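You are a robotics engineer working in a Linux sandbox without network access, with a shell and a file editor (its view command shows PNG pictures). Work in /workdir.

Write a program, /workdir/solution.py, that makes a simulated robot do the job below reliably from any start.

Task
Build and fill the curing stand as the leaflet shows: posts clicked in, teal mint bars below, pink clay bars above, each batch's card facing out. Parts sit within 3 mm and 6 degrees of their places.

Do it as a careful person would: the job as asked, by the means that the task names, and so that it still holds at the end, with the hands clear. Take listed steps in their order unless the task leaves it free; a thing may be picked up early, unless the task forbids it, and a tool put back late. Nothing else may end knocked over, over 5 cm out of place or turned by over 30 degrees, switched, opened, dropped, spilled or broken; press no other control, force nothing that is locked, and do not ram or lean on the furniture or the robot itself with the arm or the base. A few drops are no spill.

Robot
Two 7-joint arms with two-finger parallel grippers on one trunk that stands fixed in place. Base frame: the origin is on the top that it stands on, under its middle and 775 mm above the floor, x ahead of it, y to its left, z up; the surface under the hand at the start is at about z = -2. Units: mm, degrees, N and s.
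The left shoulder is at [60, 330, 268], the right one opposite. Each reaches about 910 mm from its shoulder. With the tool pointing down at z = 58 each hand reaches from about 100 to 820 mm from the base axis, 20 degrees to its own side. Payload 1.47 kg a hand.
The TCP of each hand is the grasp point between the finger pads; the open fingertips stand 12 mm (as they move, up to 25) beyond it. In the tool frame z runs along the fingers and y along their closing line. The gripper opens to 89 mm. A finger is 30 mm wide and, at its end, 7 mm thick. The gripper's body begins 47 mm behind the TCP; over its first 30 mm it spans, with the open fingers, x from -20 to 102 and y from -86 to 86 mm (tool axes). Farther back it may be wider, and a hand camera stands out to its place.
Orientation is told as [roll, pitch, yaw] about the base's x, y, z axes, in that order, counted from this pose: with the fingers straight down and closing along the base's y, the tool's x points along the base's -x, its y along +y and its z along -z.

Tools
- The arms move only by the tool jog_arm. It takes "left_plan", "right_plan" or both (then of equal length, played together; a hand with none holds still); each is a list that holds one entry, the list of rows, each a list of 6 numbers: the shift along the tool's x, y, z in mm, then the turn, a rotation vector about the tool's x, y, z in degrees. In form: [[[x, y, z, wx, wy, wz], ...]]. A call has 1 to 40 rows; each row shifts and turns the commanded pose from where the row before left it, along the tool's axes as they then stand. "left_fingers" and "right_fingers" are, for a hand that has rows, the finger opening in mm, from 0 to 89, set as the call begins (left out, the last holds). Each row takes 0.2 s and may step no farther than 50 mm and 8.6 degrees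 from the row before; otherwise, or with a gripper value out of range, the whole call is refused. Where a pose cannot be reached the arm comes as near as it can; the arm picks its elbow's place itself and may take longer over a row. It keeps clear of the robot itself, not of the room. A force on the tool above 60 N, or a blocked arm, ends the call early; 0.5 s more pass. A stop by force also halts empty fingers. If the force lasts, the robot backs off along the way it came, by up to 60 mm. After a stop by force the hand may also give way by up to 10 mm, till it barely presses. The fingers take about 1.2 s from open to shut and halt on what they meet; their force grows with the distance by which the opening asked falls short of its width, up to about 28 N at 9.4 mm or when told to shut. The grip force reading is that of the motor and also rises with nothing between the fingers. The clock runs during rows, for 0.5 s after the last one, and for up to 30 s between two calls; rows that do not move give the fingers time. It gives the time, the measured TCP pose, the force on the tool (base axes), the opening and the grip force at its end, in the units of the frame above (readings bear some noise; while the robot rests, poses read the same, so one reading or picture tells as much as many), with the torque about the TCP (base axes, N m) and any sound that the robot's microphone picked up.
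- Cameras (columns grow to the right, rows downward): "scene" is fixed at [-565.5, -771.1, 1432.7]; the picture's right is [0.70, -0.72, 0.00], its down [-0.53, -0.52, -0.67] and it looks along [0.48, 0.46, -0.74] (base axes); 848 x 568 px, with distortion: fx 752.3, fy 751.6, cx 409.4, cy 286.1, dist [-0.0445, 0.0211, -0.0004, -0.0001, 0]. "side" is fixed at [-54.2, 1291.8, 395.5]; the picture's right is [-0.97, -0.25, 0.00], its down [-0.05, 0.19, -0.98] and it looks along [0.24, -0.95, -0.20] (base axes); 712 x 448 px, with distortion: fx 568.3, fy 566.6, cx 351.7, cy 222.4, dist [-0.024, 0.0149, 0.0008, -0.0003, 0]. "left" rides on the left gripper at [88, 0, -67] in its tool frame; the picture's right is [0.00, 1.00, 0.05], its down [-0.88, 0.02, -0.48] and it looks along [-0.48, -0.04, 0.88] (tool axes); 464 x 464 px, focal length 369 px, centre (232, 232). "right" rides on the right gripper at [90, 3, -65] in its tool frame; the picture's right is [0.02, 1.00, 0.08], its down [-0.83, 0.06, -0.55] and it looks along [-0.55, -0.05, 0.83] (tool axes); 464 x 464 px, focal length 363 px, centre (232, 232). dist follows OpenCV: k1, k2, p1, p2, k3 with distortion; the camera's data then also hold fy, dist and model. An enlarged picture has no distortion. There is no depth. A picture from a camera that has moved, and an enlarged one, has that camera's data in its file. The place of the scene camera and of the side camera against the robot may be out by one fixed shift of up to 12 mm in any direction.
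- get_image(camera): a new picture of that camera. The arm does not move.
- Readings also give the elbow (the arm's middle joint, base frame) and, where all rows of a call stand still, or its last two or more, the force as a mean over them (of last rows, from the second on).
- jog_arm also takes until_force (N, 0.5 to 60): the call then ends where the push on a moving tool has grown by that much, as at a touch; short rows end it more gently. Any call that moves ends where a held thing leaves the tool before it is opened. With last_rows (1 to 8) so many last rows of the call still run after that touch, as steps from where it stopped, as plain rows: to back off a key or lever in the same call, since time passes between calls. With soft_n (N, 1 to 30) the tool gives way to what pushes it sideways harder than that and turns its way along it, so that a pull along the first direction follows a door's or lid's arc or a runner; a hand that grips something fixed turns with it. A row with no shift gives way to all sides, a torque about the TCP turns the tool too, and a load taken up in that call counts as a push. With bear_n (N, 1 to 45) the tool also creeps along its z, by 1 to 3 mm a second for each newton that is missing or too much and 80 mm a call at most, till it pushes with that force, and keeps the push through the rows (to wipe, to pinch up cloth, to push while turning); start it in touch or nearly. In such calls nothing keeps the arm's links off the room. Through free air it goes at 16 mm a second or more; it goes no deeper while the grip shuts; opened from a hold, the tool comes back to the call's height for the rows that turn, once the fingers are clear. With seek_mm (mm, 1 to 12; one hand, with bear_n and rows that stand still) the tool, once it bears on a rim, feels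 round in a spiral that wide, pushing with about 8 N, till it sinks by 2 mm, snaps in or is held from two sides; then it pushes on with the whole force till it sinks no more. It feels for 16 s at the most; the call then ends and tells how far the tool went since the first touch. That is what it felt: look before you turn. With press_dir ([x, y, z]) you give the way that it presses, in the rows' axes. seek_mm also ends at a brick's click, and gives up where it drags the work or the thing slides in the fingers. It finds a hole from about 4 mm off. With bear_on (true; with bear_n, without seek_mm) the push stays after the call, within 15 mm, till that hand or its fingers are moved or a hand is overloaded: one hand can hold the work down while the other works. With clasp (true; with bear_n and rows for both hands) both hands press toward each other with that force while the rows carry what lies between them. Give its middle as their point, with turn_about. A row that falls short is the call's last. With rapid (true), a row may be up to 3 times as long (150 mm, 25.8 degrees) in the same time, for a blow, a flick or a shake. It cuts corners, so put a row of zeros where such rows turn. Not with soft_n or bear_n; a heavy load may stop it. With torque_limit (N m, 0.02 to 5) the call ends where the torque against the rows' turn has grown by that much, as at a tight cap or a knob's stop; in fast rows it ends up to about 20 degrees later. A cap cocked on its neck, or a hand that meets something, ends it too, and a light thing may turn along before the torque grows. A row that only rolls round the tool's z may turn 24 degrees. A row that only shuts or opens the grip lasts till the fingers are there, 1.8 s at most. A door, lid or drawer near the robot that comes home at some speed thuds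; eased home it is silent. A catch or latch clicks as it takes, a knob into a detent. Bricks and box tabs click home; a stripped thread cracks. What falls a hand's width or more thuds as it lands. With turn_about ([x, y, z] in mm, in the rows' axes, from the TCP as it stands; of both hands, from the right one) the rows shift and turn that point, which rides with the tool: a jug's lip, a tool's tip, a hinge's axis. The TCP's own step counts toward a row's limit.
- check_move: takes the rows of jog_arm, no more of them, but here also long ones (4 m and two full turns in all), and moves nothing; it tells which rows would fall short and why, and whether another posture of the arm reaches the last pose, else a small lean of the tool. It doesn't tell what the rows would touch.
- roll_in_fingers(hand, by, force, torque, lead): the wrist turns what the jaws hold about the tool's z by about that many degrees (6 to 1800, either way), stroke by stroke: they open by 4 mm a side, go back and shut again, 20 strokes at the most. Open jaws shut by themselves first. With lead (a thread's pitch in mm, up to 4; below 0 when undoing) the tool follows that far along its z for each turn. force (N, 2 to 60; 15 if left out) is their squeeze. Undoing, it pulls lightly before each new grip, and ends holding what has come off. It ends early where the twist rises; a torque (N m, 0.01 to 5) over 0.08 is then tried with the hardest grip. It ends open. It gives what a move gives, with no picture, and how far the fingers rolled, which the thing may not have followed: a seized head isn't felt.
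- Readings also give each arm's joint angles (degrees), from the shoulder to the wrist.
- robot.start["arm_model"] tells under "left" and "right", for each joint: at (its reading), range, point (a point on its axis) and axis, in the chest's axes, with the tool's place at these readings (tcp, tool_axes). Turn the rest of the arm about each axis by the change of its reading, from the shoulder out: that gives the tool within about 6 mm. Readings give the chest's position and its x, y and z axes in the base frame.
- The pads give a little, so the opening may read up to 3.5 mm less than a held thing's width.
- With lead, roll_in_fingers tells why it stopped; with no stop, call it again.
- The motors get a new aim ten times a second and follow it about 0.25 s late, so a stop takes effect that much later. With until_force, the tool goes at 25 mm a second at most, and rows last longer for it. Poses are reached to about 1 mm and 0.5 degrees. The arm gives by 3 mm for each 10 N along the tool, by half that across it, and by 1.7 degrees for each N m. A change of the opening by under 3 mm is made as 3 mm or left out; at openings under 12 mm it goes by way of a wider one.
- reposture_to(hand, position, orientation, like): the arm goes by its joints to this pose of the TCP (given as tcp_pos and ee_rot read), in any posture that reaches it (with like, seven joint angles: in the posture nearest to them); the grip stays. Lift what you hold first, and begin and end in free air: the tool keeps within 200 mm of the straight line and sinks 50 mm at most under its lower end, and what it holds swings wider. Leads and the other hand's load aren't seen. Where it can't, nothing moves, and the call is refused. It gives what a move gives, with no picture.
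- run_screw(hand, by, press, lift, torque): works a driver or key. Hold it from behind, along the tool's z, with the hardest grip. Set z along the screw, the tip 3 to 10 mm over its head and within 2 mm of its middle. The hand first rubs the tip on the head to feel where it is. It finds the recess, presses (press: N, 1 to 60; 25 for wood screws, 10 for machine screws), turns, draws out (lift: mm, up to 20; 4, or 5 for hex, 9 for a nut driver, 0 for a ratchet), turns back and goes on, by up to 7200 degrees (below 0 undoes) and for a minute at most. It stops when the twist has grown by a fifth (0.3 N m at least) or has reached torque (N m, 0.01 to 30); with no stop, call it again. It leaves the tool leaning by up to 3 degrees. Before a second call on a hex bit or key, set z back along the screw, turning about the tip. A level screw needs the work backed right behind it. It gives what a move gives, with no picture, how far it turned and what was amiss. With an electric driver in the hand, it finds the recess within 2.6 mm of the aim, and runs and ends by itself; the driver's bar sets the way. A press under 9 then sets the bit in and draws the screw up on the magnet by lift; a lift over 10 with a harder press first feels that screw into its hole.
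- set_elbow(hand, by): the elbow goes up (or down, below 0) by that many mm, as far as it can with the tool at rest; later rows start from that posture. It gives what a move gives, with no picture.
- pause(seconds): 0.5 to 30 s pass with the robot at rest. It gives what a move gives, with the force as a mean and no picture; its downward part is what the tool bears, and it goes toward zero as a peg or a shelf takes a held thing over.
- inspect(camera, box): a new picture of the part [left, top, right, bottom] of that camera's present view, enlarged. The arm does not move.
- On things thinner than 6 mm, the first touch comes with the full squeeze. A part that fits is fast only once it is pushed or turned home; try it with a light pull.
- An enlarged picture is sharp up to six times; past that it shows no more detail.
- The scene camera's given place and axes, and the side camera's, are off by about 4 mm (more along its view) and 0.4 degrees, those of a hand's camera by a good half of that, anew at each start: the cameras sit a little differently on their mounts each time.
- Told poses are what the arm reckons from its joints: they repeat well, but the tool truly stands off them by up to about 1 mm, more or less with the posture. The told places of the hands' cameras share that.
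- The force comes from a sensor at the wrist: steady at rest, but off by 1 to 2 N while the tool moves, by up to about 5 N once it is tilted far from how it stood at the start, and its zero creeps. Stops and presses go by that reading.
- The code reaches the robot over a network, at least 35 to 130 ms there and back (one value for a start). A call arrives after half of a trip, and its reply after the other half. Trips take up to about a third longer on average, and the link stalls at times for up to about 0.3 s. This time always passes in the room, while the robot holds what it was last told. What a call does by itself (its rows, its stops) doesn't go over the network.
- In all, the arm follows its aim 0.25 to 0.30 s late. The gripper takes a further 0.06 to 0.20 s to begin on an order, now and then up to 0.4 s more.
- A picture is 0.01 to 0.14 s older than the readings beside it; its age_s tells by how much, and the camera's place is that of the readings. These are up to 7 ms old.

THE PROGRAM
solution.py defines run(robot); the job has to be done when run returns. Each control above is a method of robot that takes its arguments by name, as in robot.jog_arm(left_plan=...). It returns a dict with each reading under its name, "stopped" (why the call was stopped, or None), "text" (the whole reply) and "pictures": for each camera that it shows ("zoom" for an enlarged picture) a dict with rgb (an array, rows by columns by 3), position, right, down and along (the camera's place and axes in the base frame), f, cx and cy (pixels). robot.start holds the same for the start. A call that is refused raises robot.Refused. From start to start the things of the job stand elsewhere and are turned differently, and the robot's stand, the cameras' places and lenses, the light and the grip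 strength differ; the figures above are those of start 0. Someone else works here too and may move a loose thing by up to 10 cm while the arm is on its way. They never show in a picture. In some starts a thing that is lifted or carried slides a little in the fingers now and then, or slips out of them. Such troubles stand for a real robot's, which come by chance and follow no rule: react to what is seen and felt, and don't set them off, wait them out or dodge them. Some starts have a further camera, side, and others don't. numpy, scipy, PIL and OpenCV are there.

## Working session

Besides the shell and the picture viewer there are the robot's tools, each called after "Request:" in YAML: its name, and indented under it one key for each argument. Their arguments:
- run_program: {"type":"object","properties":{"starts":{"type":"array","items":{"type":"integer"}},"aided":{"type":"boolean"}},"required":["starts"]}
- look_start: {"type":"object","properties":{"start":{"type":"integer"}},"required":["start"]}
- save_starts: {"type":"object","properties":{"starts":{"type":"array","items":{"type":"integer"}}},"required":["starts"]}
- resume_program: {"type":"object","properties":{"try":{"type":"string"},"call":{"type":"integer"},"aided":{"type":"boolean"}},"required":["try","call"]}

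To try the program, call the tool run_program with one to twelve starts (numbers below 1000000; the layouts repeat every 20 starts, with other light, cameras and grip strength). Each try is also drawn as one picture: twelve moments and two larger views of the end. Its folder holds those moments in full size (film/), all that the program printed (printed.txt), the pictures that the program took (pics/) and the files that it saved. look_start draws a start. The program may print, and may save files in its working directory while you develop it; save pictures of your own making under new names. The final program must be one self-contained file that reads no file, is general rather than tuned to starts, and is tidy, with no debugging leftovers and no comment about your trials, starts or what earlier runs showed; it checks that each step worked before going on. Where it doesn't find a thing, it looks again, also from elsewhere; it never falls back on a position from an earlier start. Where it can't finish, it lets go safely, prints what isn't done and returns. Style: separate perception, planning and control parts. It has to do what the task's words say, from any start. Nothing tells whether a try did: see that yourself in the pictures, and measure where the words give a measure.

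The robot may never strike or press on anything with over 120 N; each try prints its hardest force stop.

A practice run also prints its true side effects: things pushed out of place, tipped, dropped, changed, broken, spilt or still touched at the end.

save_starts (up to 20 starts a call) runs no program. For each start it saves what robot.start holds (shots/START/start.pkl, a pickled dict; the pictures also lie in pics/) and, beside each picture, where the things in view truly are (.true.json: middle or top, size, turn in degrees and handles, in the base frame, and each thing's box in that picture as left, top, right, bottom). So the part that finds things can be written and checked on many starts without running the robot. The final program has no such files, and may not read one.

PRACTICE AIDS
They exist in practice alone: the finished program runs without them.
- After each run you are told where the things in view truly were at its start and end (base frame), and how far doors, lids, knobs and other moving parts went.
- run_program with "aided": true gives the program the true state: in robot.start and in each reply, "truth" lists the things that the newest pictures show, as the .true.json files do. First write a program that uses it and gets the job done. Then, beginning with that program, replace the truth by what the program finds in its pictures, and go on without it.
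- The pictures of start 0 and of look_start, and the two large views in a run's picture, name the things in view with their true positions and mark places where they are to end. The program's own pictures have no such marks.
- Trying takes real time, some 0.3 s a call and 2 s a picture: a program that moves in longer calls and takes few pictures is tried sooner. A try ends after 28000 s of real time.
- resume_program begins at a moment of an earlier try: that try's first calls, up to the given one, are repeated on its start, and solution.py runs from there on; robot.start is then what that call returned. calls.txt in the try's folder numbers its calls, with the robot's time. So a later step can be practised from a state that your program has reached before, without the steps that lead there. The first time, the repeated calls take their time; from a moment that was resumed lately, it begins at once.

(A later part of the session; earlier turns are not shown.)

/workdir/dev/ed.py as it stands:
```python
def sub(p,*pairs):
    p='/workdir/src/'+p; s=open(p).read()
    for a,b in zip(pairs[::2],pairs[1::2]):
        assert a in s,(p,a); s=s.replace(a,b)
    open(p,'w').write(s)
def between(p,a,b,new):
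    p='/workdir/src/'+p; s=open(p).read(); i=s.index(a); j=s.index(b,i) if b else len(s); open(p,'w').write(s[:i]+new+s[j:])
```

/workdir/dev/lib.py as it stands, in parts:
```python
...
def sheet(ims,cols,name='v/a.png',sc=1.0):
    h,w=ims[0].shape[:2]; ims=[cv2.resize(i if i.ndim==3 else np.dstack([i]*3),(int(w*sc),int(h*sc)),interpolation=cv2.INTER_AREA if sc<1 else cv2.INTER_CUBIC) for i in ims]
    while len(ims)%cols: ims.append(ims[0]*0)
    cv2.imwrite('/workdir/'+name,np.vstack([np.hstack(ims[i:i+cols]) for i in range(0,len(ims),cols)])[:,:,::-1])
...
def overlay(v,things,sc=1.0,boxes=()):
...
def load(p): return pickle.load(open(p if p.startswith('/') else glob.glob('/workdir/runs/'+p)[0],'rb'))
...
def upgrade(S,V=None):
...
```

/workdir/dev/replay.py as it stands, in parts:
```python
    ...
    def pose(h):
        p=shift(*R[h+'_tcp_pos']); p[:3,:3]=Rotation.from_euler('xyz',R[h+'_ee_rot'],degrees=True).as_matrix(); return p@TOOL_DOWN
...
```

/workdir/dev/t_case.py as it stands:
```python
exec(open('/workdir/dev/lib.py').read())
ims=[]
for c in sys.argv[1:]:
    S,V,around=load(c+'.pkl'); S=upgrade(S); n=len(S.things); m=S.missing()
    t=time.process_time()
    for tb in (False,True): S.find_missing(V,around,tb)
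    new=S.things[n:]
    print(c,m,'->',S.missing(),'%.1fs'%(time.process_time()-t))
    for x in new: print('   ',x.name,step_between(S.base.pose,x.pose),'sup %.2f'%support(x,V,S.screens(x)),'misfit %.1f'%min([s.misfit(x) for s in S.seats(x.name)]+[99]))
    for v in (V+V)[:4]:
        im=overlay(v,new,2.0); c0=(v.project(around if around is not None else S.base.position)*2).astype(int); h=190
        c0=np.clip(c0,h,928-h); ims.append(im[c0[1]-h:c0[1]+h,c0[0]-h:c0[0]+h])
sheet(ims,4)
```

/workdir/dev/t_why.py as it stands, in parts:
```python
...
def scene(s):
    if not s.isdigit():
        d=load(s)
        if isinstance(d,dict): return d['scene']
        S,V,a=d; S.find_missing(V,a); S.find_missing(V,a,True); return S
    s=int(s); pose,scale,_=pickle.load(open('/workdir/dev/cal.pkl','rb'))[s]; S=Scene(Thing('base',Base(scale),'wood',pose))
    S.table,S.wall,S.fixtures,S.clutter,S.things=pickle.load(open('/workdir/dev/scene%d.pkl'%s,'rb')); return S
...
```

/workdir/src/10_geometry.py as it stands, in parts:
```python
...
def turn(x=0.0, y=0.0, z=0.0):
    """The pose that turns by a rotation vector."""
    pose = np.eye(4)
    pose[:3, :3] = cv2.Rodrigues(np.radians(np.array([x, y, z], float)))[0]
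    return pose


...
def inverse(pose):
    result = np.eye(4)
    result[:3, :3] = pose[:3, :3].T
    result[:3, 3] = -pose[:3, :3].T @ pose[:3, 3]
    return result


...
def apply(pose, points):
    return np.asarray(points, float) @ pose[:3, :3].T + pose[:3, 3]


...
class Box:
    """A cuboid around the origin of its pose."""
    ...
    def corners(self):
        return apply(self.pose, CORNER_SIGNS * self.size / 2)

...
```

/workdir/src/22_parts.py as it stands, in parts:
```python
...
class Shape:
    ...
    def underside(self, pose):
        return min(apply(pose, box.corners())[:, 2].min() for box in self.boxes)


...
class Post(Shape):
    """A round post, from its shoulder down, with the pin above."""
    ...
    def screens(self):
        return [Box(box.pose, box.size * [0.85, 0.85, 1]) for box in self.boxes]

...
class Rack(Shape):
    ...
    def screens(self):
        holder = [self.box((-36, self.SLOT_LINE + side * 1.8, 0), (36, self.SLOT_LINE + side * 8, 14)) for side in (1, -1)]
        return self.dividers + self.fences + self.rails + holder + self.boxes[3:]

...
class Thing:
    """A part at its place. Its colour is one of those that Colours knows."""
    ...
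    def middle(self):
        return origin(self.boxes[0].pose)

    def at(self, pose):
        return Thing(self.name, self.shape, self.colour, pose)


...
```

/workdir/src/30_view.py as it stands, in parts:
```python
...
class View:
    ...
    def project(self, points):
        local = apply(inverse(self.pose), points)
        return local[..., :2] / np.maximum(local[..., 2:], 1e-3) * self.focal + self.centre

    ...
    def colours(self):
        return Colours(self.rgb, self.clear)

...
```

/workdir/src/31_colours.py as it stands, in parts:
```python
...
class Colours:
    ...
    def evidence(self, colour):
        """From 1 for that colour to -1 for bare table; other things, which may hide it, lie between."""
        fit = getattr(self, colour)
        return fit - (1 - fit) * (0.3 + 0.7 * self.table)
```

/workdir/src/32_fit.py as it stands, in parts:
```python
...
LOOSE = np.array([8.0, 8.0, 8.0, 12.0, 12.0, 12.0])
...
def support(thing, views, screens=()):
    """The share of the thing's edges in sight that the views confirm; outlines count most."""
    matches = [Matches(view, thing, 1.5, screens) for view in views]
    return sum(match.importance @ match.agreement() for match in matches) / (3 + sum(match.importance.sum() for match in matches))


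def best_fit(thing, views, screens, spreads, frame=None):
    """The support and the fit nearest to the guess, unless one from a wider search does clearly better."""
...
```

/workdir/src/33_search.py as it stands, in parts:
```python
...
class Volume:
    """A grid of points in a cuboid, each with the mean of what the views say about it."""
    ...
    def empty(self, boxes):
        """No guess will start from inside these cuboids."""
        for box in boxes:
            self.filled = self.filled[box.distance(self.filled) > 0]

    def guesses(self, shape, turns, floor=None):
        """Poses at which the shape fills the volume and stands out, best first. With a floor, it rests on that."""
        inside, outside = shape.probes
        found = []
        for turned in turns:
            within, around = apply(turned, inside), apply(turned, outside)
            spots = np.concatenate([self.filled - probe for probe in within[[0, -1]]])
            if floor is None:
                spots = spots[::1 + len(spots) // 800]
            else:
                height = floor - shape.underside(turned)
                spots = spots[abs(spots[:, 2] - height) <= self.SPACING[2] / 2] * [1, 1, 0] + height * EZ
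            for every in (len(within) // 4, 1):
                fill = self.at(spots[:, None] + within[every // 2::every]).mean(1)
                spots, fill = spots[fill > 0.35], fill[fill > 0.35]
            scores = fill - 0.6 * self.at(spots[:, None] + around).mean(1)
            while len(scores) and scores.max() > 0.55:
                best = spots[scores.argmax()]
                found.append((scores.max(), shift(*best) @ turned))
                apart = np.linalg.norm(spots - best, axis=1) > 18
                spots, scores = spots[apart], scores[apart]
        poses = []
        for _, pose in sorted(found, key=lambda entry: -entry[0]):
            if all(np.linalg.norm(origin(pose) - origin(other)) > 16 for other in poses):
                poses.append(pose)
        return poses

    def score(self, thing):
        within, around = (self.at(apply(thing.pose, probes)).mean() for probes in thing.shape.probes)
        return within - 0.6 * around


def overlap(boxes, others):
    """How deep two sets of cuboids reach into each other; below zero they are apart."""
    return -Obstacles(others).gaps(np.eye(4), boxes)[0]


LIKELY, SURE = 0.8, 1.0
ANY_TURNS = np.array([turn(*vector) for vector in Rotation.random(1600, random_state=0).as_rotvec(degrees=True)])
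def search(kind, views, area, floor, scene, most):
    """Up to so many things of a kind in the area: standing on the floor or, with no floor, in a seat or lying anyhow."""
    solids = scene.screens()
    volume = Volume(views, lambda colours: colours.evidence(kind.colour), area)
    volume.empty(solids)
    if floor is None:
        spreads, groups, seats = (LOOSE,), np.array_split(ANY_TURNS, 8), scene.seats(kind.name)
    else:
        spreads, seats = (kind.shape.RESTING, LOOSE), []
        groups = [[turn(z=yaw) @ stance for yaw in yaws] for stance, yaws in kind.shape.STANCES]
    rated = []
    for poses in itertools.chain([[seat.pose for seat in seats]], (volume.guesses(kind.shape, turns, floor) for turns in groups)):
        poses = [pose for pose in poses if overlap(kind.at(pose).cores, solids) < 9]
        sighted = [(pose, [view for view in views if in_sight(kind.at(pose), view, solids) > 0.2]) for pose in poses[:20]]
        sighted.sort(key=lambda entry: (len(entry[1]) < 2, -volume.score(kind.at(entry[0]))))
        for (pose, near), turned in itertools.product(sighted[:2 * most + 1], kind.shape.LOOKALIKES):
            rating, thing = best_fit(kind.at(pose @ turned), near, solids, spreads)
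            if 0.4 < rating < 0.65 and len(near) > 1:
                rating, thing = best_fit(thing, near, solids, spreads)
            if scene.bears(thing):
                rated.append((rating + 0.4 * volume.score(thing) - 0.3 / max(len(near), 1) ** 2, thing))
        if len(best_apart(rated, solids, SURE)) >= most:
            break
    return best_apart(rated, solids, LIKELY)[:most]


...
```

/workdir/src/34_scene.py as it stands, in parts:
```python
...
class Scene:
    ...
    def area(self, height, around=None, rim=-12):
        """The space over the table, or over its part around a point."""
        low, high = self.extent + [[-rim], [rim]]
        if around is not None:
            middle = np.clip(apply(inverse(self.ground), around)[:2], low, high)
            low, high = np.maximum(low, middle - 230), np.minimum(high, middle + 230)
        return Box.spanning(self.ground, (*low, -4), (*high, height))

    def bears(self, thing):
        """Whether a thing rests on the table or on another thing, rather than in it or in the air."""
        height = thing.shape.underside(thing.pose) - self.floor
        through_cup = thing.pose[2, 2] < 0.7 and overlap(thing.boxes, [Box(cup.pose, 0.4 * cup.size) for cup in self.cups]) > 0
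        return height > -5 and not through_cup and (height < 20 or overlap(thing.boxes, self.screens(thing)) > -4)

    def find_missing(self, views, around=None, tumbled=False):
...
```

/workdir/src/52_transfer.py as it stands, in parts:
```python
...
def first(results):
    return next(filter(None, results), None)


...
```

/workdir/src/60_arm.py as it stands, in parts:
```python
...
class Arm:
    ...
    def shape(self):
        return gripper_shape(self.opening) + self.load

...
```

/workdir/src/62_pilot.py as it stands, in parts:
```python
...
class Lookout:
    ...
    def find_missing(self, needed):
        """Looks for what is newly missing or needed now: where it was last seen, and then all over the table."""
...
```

```bash
cd /workdir && sed -n 1,60p src/50_space.py && cat > dev/t_post.py <<'E'
exec(open('/workdir/dev/lib.py').read())
S,V,around=load(sys.argv[1]+'.pkl'); S=upgrade(S)
ims=[]
def crop(v,im):
    im=cv2.resize(im,None,fx=2,fy=2); c0=(v.project(around)*2).astype(int); h=150; c0=np.clip(c0,h,928-h); return im[c0[1]-h:c0[1]+h,c0[0]-h:c0[0]+h]
kind=Thing('post',Post(S.scale),'brown'); solids=S.screens()
vol=Volume(V,lambda c:c.evidence('brown'),S.area(260,around)); vol.empty(solids); print(len(vol.filled))
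R=[]
for turns in np.array_split(ANY_TURNS,8):
    P=vol.guesses(kind.shape,turns,None); Q=[p for p in P if overlap(kind.at(p).cores,solids)<9]
    print(len(P),len(Q))
    for p in Q[:3]:
        r,t=best_fit(kind.at(p),V,solids,(LOOSE,)); R.append((r,t)); print('  %.2f %.2f %.2f'%(vol.score(kind.at(p)),r,vol.score(t)),apply(inverse(S.base.pose),t.position),t.pose[:3,2],S.bears(t),'ov %.1f'%overlap(t.cores,solids))
t=max(R,key=lambda e:e[0])[1]
sheet([crop(v,np.uint8(255*v.colours().brown)) for v in V]+[crop(v,overlay(v,[t])) for v in V],4)
E
python3 dev/t_post.py 041_start214/s060
```

```text
# ======================================================================================
# Planning: free space, postures and routes
# ======================================================================================

FAR = 60.0
CHANCE = np.random.default_rng(0)


def separation(poses_a, halves_a, poses_b, halves_b):
    """For pairs of cuboids, the widest gap along any axis that can part them."""
    axes_a, axes_b = poses_a[:, :3, :3].transpose(0, 2, 1), poses_b[:, :3, :3].transpose(0, 2, 1)
    crossed = np.cross(axes_a[:, :, None], axes_b[:, None]).reshape(-1, 9, 3)
    axes = unit(np.concatenate([axes_a, axes_b, crossed + 1e-6], 1))
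    between = abs(axes @ (poses_a - poses_b)[:, :3, 3:])
    spans = abs(axes @ poses_a[:, :3, :3]) @ halves_a[..., None] + abs(axes @ poses_b[:, :3, :3]) @ halves_b[..., None]
    return (between - spans)[..., 0].max(1)


class Obstacles:
    """Cuboids that the hands and their loads must keep off."""

    def __init__(self, boxes):
        self.boxes = boxes
        self.poses, self.halves = stack_boxes(boxes)
        self.axes = self.poses[:, :3, :3].transpose(2, 1, 0).astype(np.float32, order="C")
        self.middles = np.einsum("jik,ki->jk", self.axes, self.poses[:, :3, 3]).astype(np.float32)

    def distances(self, points):
        """From points of any shape to each cuboid."""
        flat = points.reshape(-1, 3).astype(np.float32)
        squares = sum(np.maximum(abs(flat @ axes - middles) - halves, 0) ** 2
                      for axes, middles, halves in zip(self.axes, self.middles, self.halves.T.astype(np.float32)))
        return np.sqrt(squares).reshape(*points.shape[:-1], len(self.boxes))

    def gaps(self, tools, shape):
        """For each tool pose, the least gap of the cuboids that ride on the tool."""
        local, halves = stack_boxes(shape)
        placed = np.reshape(tools, (-1, 1, 4, 4)) @ local
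        close = self.distances(placed[..., :3, 3]) < np.linalg.norm(halves, axis=1)[:, None] + FAR / 2
        pose, part, other = np.nonzero(close)
        gaps = np.full(len(placed), FAR / 2)
        if len(pose):
            np.minimum.at(gaps, pose, separation(placed[pose, part], halves[part], self.poses[other], self.halves[other]))
        return gaps


class Space:
    """Where one arm can be, among the obstacles and the rest of the robot, and without the postures to shun."""
    MOST_FOLDED = 174.0
    TRAVEL_GAP = 22.0

    def __init__(self, chain, obstacles, other_arm, load=(), shunned=()):
        self.chain, self.obstacles = chain, obstacles
        self.hand = Obstacles(gripper_shape(45.0) + [box.grown(-4) for box in load])
        self.others = np.r_[other_arm + [0, 0, 0, 5], MAST_BALLS]
        self.shunned = np.reshape(shunned, (-1, 7))

    def room(self, joints):
        """For each posture, how much room the arm has beyond what it needs."""
        joints = np.atleast_2d(joints)
14454
109 60
  1.18 0.36 0.07 [ -33.36 -163.71  110.41] [0.51 0.25 0.83] False ov -19.2
  1.18 0.47 0.17 [ -13.84 -191.39   79.11] [-0.5  -0.05 -0.87] False ov -30.0
  1.16 0.39 0.22 [ -40.81 -129.46  167.63] [0.52 0.18 0.84] False ov -30.0
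106 60
  1.30 0.53 0.34 [ -33.42 -132.83  162.98] [0.51 0.2  0.84] False ov -30.0
  1.24 0.19 -0.01 [  -4.78 -152.63  126.61] [ 0.5  -0.11  0.86] False ov -30.0
  1.23 0.39 0.08 [ -33.07 -163.22  111.53] [0.5  0.24 0.83] False ov -18.1
124 72
  1.33 0.18 1.28 [ -12.8  -156.21  133.21] [ 0.49 -0.02  0.87] False ov -30.0
  1.22 0.20 0.60 [ -30.85 -157.18  130.83] [ 0.53 -0.04  0.85] False ov -30.0
  1.14 0.34 0.24 [ -29.79 -140.13  167.08] [ 0.5  -0.03  0.87] False ov -30.0
98 57
  1.07 0.30 0.57 [ 70.47  45.07 172.14] [ 0.06 -0.43 -0.9 ] False ov -30.0
  1.06 0.34 0.22 [ -15.61 -177.09  103.86] [-0.48 -0.36 -0.8 ] False ov -30.0
  1.03 0.42 0.84 [ 50.46  43.08 225.54] [-0.02  0.54  0.84] False ov -30.0
91 44
  0.97 0.37 0.68 [ 83.31  45.49 173.12] [ 0.05 -0.45 -0.89] False ov -30.0
  0.94 0.24 0.49 [ -13.17 -146.72  141.71] [ 0.48 -0.34  0.81] False ov -30.0
  0.91 0.24 0.93 [ 66.93  46.39 213.39] [-0.01  0.28  0.96] False ov -30.0
106 59
  0.92 0.38 0.31 [ 81.33  46.81 200.06] [-0.    0.34  0.94] False ov -30.0
  0.91 0.32 0.28 [ -15.29 -164.8   110.57] [ 0.45 -0.44  0.77] False ov -23.0
  0.88 0.21 0.45 [ 70.64  46.16 222.41] [-0.    0.7   0.71] False ov -30.0
92 49
  1.28 0.40 0.44 [ -16.03 -161.13  116.43] [ 0.51 -0.1   0.85] False ov -21.8
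  1.19 0.26 1.08 [ 52.46  44.15 223.24] [-0.03  0.44  0.9 ] False ov -30.0
  1.18 0.29 -0.01 [ -39.21 -139.44  168.55] [0.49 0.06 0.87] False ov -30.0
87 56
  1.24 0.25 0.38 [  -9.27 -159.42  120.69] [ 0.48 -0.07  0.88] False ov -25.7
  1.07 0.31 0.77 [ -11.77 -138.83  158.18] [0.48 0.   0.87] False ov -30.0
  1.07 0.37 0.64 [ 66.24  44.28 215.23] [-0.03  0.56  0.83] False ov -30.0
```

View /workdir/v/a.png

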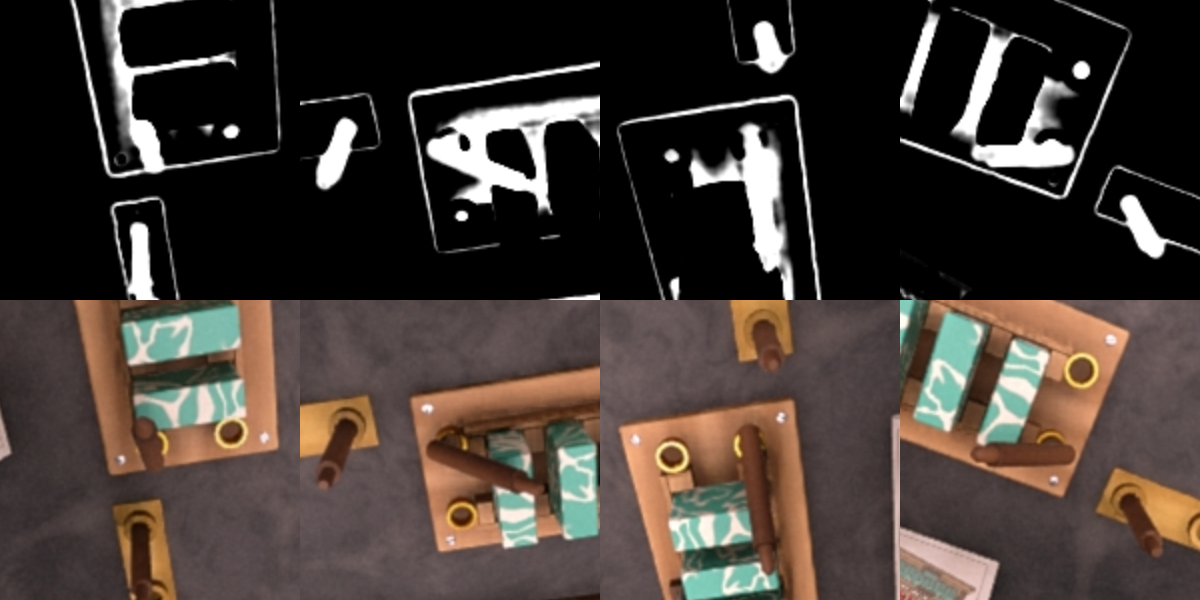

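```bash
cd /workdir && python3 - <<'E'
exec(open('/workdir/dev/ed.py').read())
sub('33_search.py','''    volume.empty(solids)
    if floor is None:
        spreads, groups, seats = (LOOSE,), np.array_split(ANY_TURNS, 8), scene.seats(kind.name)
    else:
        spreads, seats = (kind.shape.RESTING, LOOSE), []
        groups = [[turn(z=yaw) @ stance for yaw in yaws] for stance, yaws in kind.shape.STANCES]
    rated = []
''','''    if floor is None:
        volume.values *= volume.seen > 1.5
        spreads, groups, seats = (LOOSE,), np.array_split(ANY_TURNS, 8), scene.seats(kind.name)
    else:
        spreads, seats = (kind.shape.RESTING, LOOSE), []
        groups = [[turn(z=yaw) @ stance for yaw in yaws] for stance, yaws in kind.shape.STANCES]
    volume.empty(solids)
    rated = []
''','''        poses = [pose for pose in poses if overlap(kind.at(pose).cores, solids) < 9]
''','''        poses = [pose for pose in poses if overlap(kind.at(pose).cores, solids) < 9 and scene.bears(kind.at(pose), slack=10)]
''')
sub('34_scene.py','''    def bears(self, thing):
        """Whether a thing rests on the table or on another thing, rather than in it or in the air."""
        height = thing.shape.underside(thing.pose) - self.floor
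        through_cup = thing.pose[2, 2] < 0.7 and overlap(thing.boxes, [Box(cup.pose, 0.4 * cup.size) for cup in self.cups]) > 0
        return height > -5 and not through_cup and (height < 20 or overlap(thing.boxes, self.screens(thing)) > -4)
''','''    def bears(self, thing, slack=0.0):
        """Whether a thing rests on the table or on another thing, rather than in it or in the air."""
        height = thing.shape.underside(thing.pose) - self.floor
        if thing.pose[2, 2] < 0.7 and overlap(thing.boxes, [Box(cup.pose, 0.4 * cup.size) for cup in self.cups]) > slack:
            return False
        return height > -5 - slack and (height < 20 or overlap(thing.boxes, self.screens(thing)) > -4 - slack)

    def strays(self):
        """The things that lie on the stand or against it, the uppermost first."""
        stand = [box for thing in [self.base] + self.seated for box in thing.boxes]
        things = [thing for thing in self.things if thing not in self.seated and overlap(thing.boxes, stand) > -2]
        return sorted(things, key=lambda thing: -thing.middle[2])
''')
E
ls runs/041_start20[29]/s[0-9]*.pkl runs/041_start219/s[0-9]*.pkl runs/041_start214/s[0-9]*.pkl | sed 's/runs.041_start//' | tr '\n' ' '; for r in 202 209 219; do grep -B1 -A1 "saved s" runs/041_start$r/printed.txt | grep -v "fit[0-9]" | grep -v "^--" | paste - - | cut -c1-120 | head -14; done
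```

```text
202/s004.pkl 202/s010.pkl 202/s042.pkl 202/s068.pkl 202/s082.pkl 202/s095.pkl 202/s110.pkl 202/s115.pkl 202/s125.pkl 202/s132.pkl 202/s142.pkl 202/s149.pkl 202/s156.pkl 202/s158.pkl 202/s165.pkl 202/s172.pkl 202/s180.pkl 209/s022.pkl 209/s050.pkl 209/s065.pkl 209/s078.pkl 209/s089.pkl 209/s096.pkl 209/s112.pkl 209/s118.pkl 209/s124.pkl 209/s128.pkl 209/s134.pkl 209/s141.pkl 209/s147.pkl 209/s153.pkl 209/s159.pkl 209/s167.pkl 214/s024.pkl 214/s036.pkl 214/s060.pkl 214/s079.pkl 214/s097.pkl 214/s129.pkl 214/s147.pkl 214/s150.pkl 219/s023.pkl 219/s033.pkl 219/s062.pkl 219/s075.pkl 219/s089.pkl 219/s098.pkl   saved s004	  searched 4 [487.8 -76.7  32. ] False missing {'mint bar': 1}
  saved s010	  searched 4 [490.9 143.   32. ] False missing {'mint bar': 1}
  saved s042	  searched 4 [489.3 182.9  32. ] False missing {'mint bar': 1}
  saved s068	  searched 4 [ 534.2 -110.2   32. ] False missing {}
  saved s082	  searched 4 [495.   39.1  32. ] False missing {}
  saved s095	  searched 4 [517.   39.5  32. ] False missing {'upper shelf': 1}
  saved s110	  searched 4 [525.2  -4.8  32. ] False missing {'clay bar': 1}
  saved s115	  searched 10 None False missing {}
  saved s125	  searched 4 [498.9 107.6  32. ] False missing {'clay bar': 2}
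  saved s132	  searched 10 None False missing {'clay bar': 1}
  saved s142	  searched 4 [594.   86.9  32. ] False missing {'clay bar': 1}
  saved s149	  searched 10 None False missing {'clay bar': 1}
  saved s156	  searched 4 [594.   86.9  32. ] False missing {'clay bar': 1}
  saved s158	  searched 10 None False missing {'clay bar': 1}
  saved s022	  searched 4 [511.2 -59.7  32.4] False missing {'mint bar': 1}
  saved s050	  searched 4 [ 560.2 -286.6   32.4] False missing {'post': 1}
  saved s065	  searched 4 [ 517.8 -128.9   32.4] False missing {}
  saved s078	  searched 4 [ 546.9 -122.4   32.4] False missing {'upper shelf': 1}
  saved s089	  searched 4 [ 555.6 -144.8   32.4] False missing {'clay bar': 1}
  saved s096	  searched 10 None False missing {'clay bar': 1}
  saved s112	  searched 4 [507.9 -13.7  32.4] False missing {'clay bar': 2}
  saved s118	  searched 10 None False missing {'clay bar': 1}
  saved s124	  searched 4 [507.9 -13.7  32.4] False missing {'clay bar': 1}
  saved s128	  searched 10 None False missing {'clay bar': 1}
  saved s134	  searched 4 [507.9 -13.7  32.4] False missing {'clay bar': 1}
  saved s141	  searched 10 None False missing {'clay bar': 1}
  saved s147	  searched 4 [507.9 -13.7  32.4] False missing {'clay bar': 1}
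  saved s153	  searched 10 None False missing {'clay bar': 1}
  saved s023	  searched 2 [ 656.3 -701.5   32.1] False missing {}
  saved s033	  searched 4 [ 479.7 -122.4   32.1] False missing {'mint bar': 1}
  saved s062	  searched 4 [ 499.1 -200.    32.1] False missing {}
  saved s075	  searched 4 [ 338.3 -218.9   32.1] False missing {}
  saved s089	  searched 4 [ 547.3 -211.5   32.1] False missing {'upper shelf': 1}
  saved s098	  searched 4 [ 544.5 -300.    32.1] False missing {'upper shelf': 1}
```

```bash
cd /workdir && python3 - <<'E'
s=open('dev/t_case.py').read()
s=s.replace("overlay(v,new,2.0)","overlay(v,new,1.2)").replace("S.base.position)*2)","S.base.position)*1.2)").replace("928-h","556-h").replace("h=190","h=160")
open('dev/t_case.py','w').write(s)
E
python3 dev/t_case.py 041_start214/s060 041_start202/s110 041_start202/s142 041_start209/s089 041_start219/s089
```

```text
041_start214/s060 {'post': 1} -> {} 3.4s
    post [-153.72   29.43   27.5   150.56  -59.4   -43.84] sup 0.71 misfit 24.6
041_start202/s110 {'clay bar': 1} -> {'clay bar': 1} 6.7s
041_start202/s142 {'clay bar': 1} -> {'clay bar': 1} 13.1s
041_start209/s089 {'clay bar': 1} -> {'clay bar': 1} 5.9s
041_start219/s089 {'upper shelf': 1} -> {} 6.3s
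    upper shelf [104.3   34.56  62.47 -35.39   4.55 -14.62] sup 0.74 misfit 39.7
```

View /workdir/v/a.png

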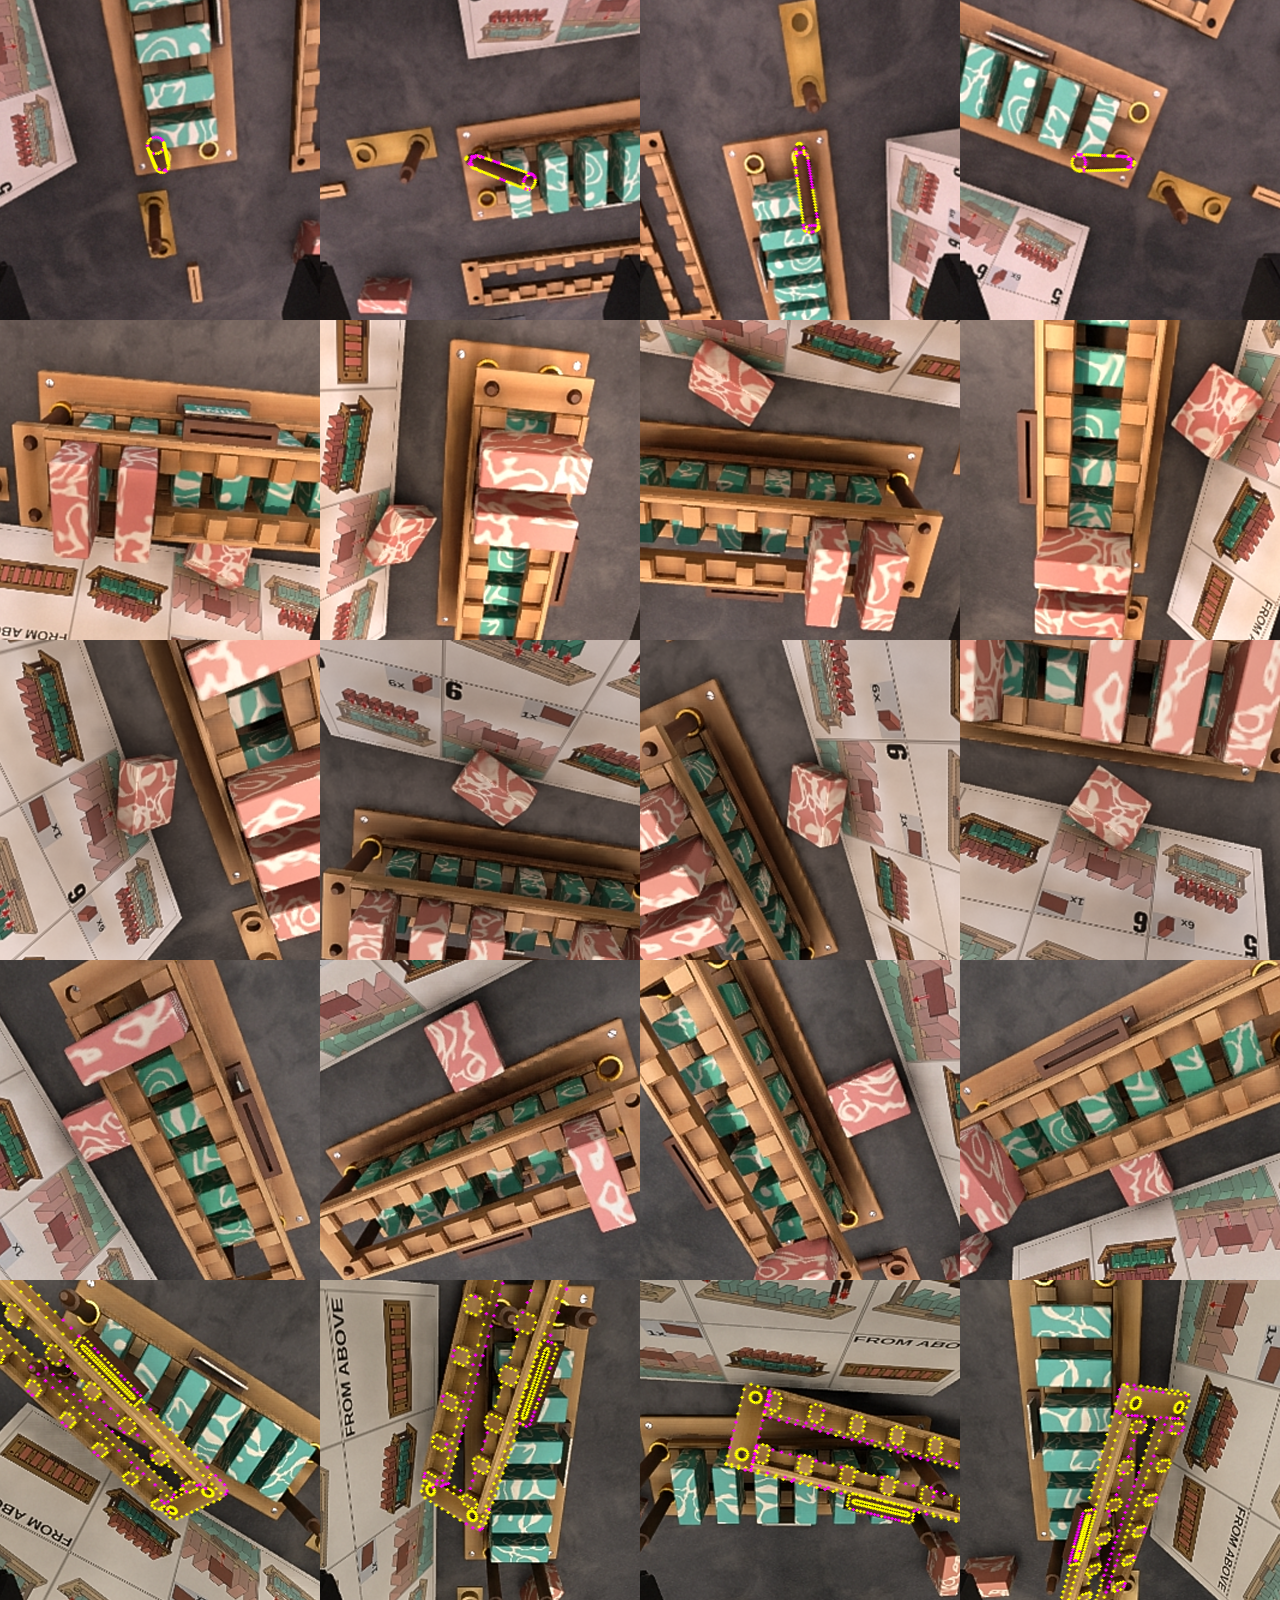

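```bash
cd /workdir && grep -n "strays\|slack" src/*.py | cut -c1-140
```

```text
src/21_chain.py:72:    def slack(self, joints):
src/21_chain.py:88:        return joints[reached & (self.slack(joints).min(1) > 2.5)]
src/33_search.py:92:        poses = [pose for pose in poses if overlap(kind.at(pose).cores, solids) < 9 and scene.bears(kind.at(pose), slack
src/34_scene.py:84:    def bears(self, thing, slack=0.0):
src/34_scene.py:87:        if thing.pose[2, 2] < 0.7 and overlap(thing.boxes, [Box(cup.pose, 0.4 * cup.size) for cup in self.cups]) > slack:
src/34_scene.py:89:        return height > -5 - slack and (height < 20 or overlap(thing.boxes, self.screens(thing)) > -4 - slack)
src/34_scene.py:91:    def strays(self):
src/50_space.py:76:        room, slack = self.room(joints), self.chain.slack(joints)
src/50_space.py:78:        cost = (abs(joints[:, 2]) / 40 + np.maximum(0, 18 - slack).sum(1) / 6 + np.maximum(0, 20 - abs(joints[:, 5])) / 8
src/50_space.py:80:        return np.where((room > 0) & (slack.min(1) > 2) & (failures < 6), cost, np.inf)
```

```bash
cd /workdir && cat > dev/t_why.py <<'E'
exec(open('/workdir/dev/lib.py').read())
_ba=best_apart
for c in sys.argv[1:]:
    S,V,around=load(c+'.pkl'); S=upgrade(S); print(c,'leaflet',apply(inverse(S.ground),S.fixtures[0].corners())[[0,1,4,5]].round().tolist())
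    def best_apart(rated,solids,least):
        if least==LIKELY:
            for r,t in sorted(rated,key=lambda e:-e[0])[:3]: print('   %.2f'%r,apply(inverse(S.ground),t.position),t.pose[2,:3],'ov %.1f'%overlap(t.cores,solids),'fix %.1f'%overlap(t.cores,S.fixtures),'sup %.2f'%support(t,V,solids))
            print('   --')
        return _ba(rated,solids,least)
    for tb in (False,True): S.find_missing(V,around,tb)
E
python3 dev/t_why.py 041_start202/s110 041_start202/s142 041_start209/s089 041_start209/s096
```

```text
041_start202/s110 leaflet [[-212.0, 137.0, 1.0], [-199.0, 319.0, 304.0], [250.0, 105.0, 1.0], [263.0, 286.0, 304.0]]
   --
   0.12 [-112.51    2.12  166.39] [-0.09  0.02  1.  ] ov 3.0 fix -30.0 sup 0.16
   0.11 [ 24.1    0.82 166.46] [0.01 0.01 1.  ] ov 2.0 fix -30.0 sup 0.17
   0.08 [-19.49   2.49 167.27] [-0.07 -0.03  1.  ] ov 2.4 fix -30.0 sup 0.15
   --
041_start202/s142 leaflet [[-212.0, 137.0, 1.0], [-199.0, 319.0, 304.0], [250.0, 105.0, 1.0], [263.0, 286.0, 304.0]]
   0.74 [-35.26 103.84  31.39] [ 0.15 -0.03  0.99] ov 1.2 fix 1.2 sup 0.50
   0.57 [-34.01 103.51  35.26] [0. 1. 0.] ov -0.8 fix -0.8 sup 0.37
   -0.02 [ 175.74 -100.31   35.42] [0. 1. 0.] ov -1.1 fix -30.0 sup 0.00
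   --
   0.11 [ 21.96   1.49 165.28] [0.   0.01 1.  ] ov 2.8 fix -30.0 sup 0.18
   --
041_start209/s089 leaflet [[-230.0, 128.0, 1.0], [-230.0, 303.0, 329.0], [257.0, 128.0, 1.0], [257.0, 303.0, 329.0]]
   --
   0.70 [ 32.51 108.32  25.5 ] [ 0.9  -0.06 -0.42] ov 14.3 fix 14.3 sup 0.42
   0.54 [ 40.7  109.23  53.5 ] [-0.49 -0.82 -0.29] ov -0.3 fix -0.3 sup 0.32
   0.08 [ 68.23   0.47 160.02] [-0.1   0.05  0.99] ov 5.9 fix -30.0 sup 0.14
   --
041_start209/s096 leaflet [[-230.0, 128.0, 1.0], [-230.0, 303.0, 329.0], [257.0, 128.0, 1.0], [257.0, 303.0, 329.0]]
   0.42 [571.58 303.05  40.14] [-0.29  0.93 -0.23] ov -30.0 fix -30.0 sup 0.50
   0.32 [549.16 330.74  37.16] [-0.11  0.99  0.09] ov -30.0 fix -30.0 sup 0.38
   0.28 [581.68 323.32  13.19] [-1.  0. -0.] ov -30.0 fix -30.0 sup 0.32
   --
   0.09 [-24.09  -1.76 160.32] [-0.12  0.16  0.98] ov 7.7 fix -30.0 sup 0.18
   0.08 [ 69.17   3.24 161.45] [ 0.02 -0.17  0.98] ov 6.1 fix -30.0 sup 0.18
   0.07 [-119.77    4.51  163.3 ] [0.07 0.04 1.  ] ov 3.8 fix -30.0 sup 0.14
   --
```

```bash
cd /workdir && cat > dev/t_leaf2.py <<'E'
exec(open('/workdir/dev/lib.py').read())
ims=[]
for c,idx in (('041_start202/survey',(1,3,8,13)),('041_start202/s110',(0,1,2,3)),('041_start209/survey',(1,3,8,13)),('041_start209/s089',(0,1,2,3))):
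    S,V,around=load(c+'.pkl')
    ims+=[overlay(V[i],[],1.0,S.fixtures[:1]) for i in idx]
sheet(ims,4,sc=.72)
E
python3 dev/t_leaf2.py; python3 - <<'E'
import json,glob
for f in glob.glob('/workdir/shots/9/pics/*.true.json')+glob.glob('/workdir/shots/2/pics/*scene.true.json'):
    d=json.load(open(f)); d=d if isinstance(d,list) else d.get('things',d)
    print(f[-25:],[x for x in d if 'leaf' in str(x).lower()][:1])
E
```

```text
9/pics/000_side.true.json []
/pics/000_scene.true.json []
/pics/000_right.true.json []
9/pics/000_left.true.json []
/pics/000_scene.true.json []
```

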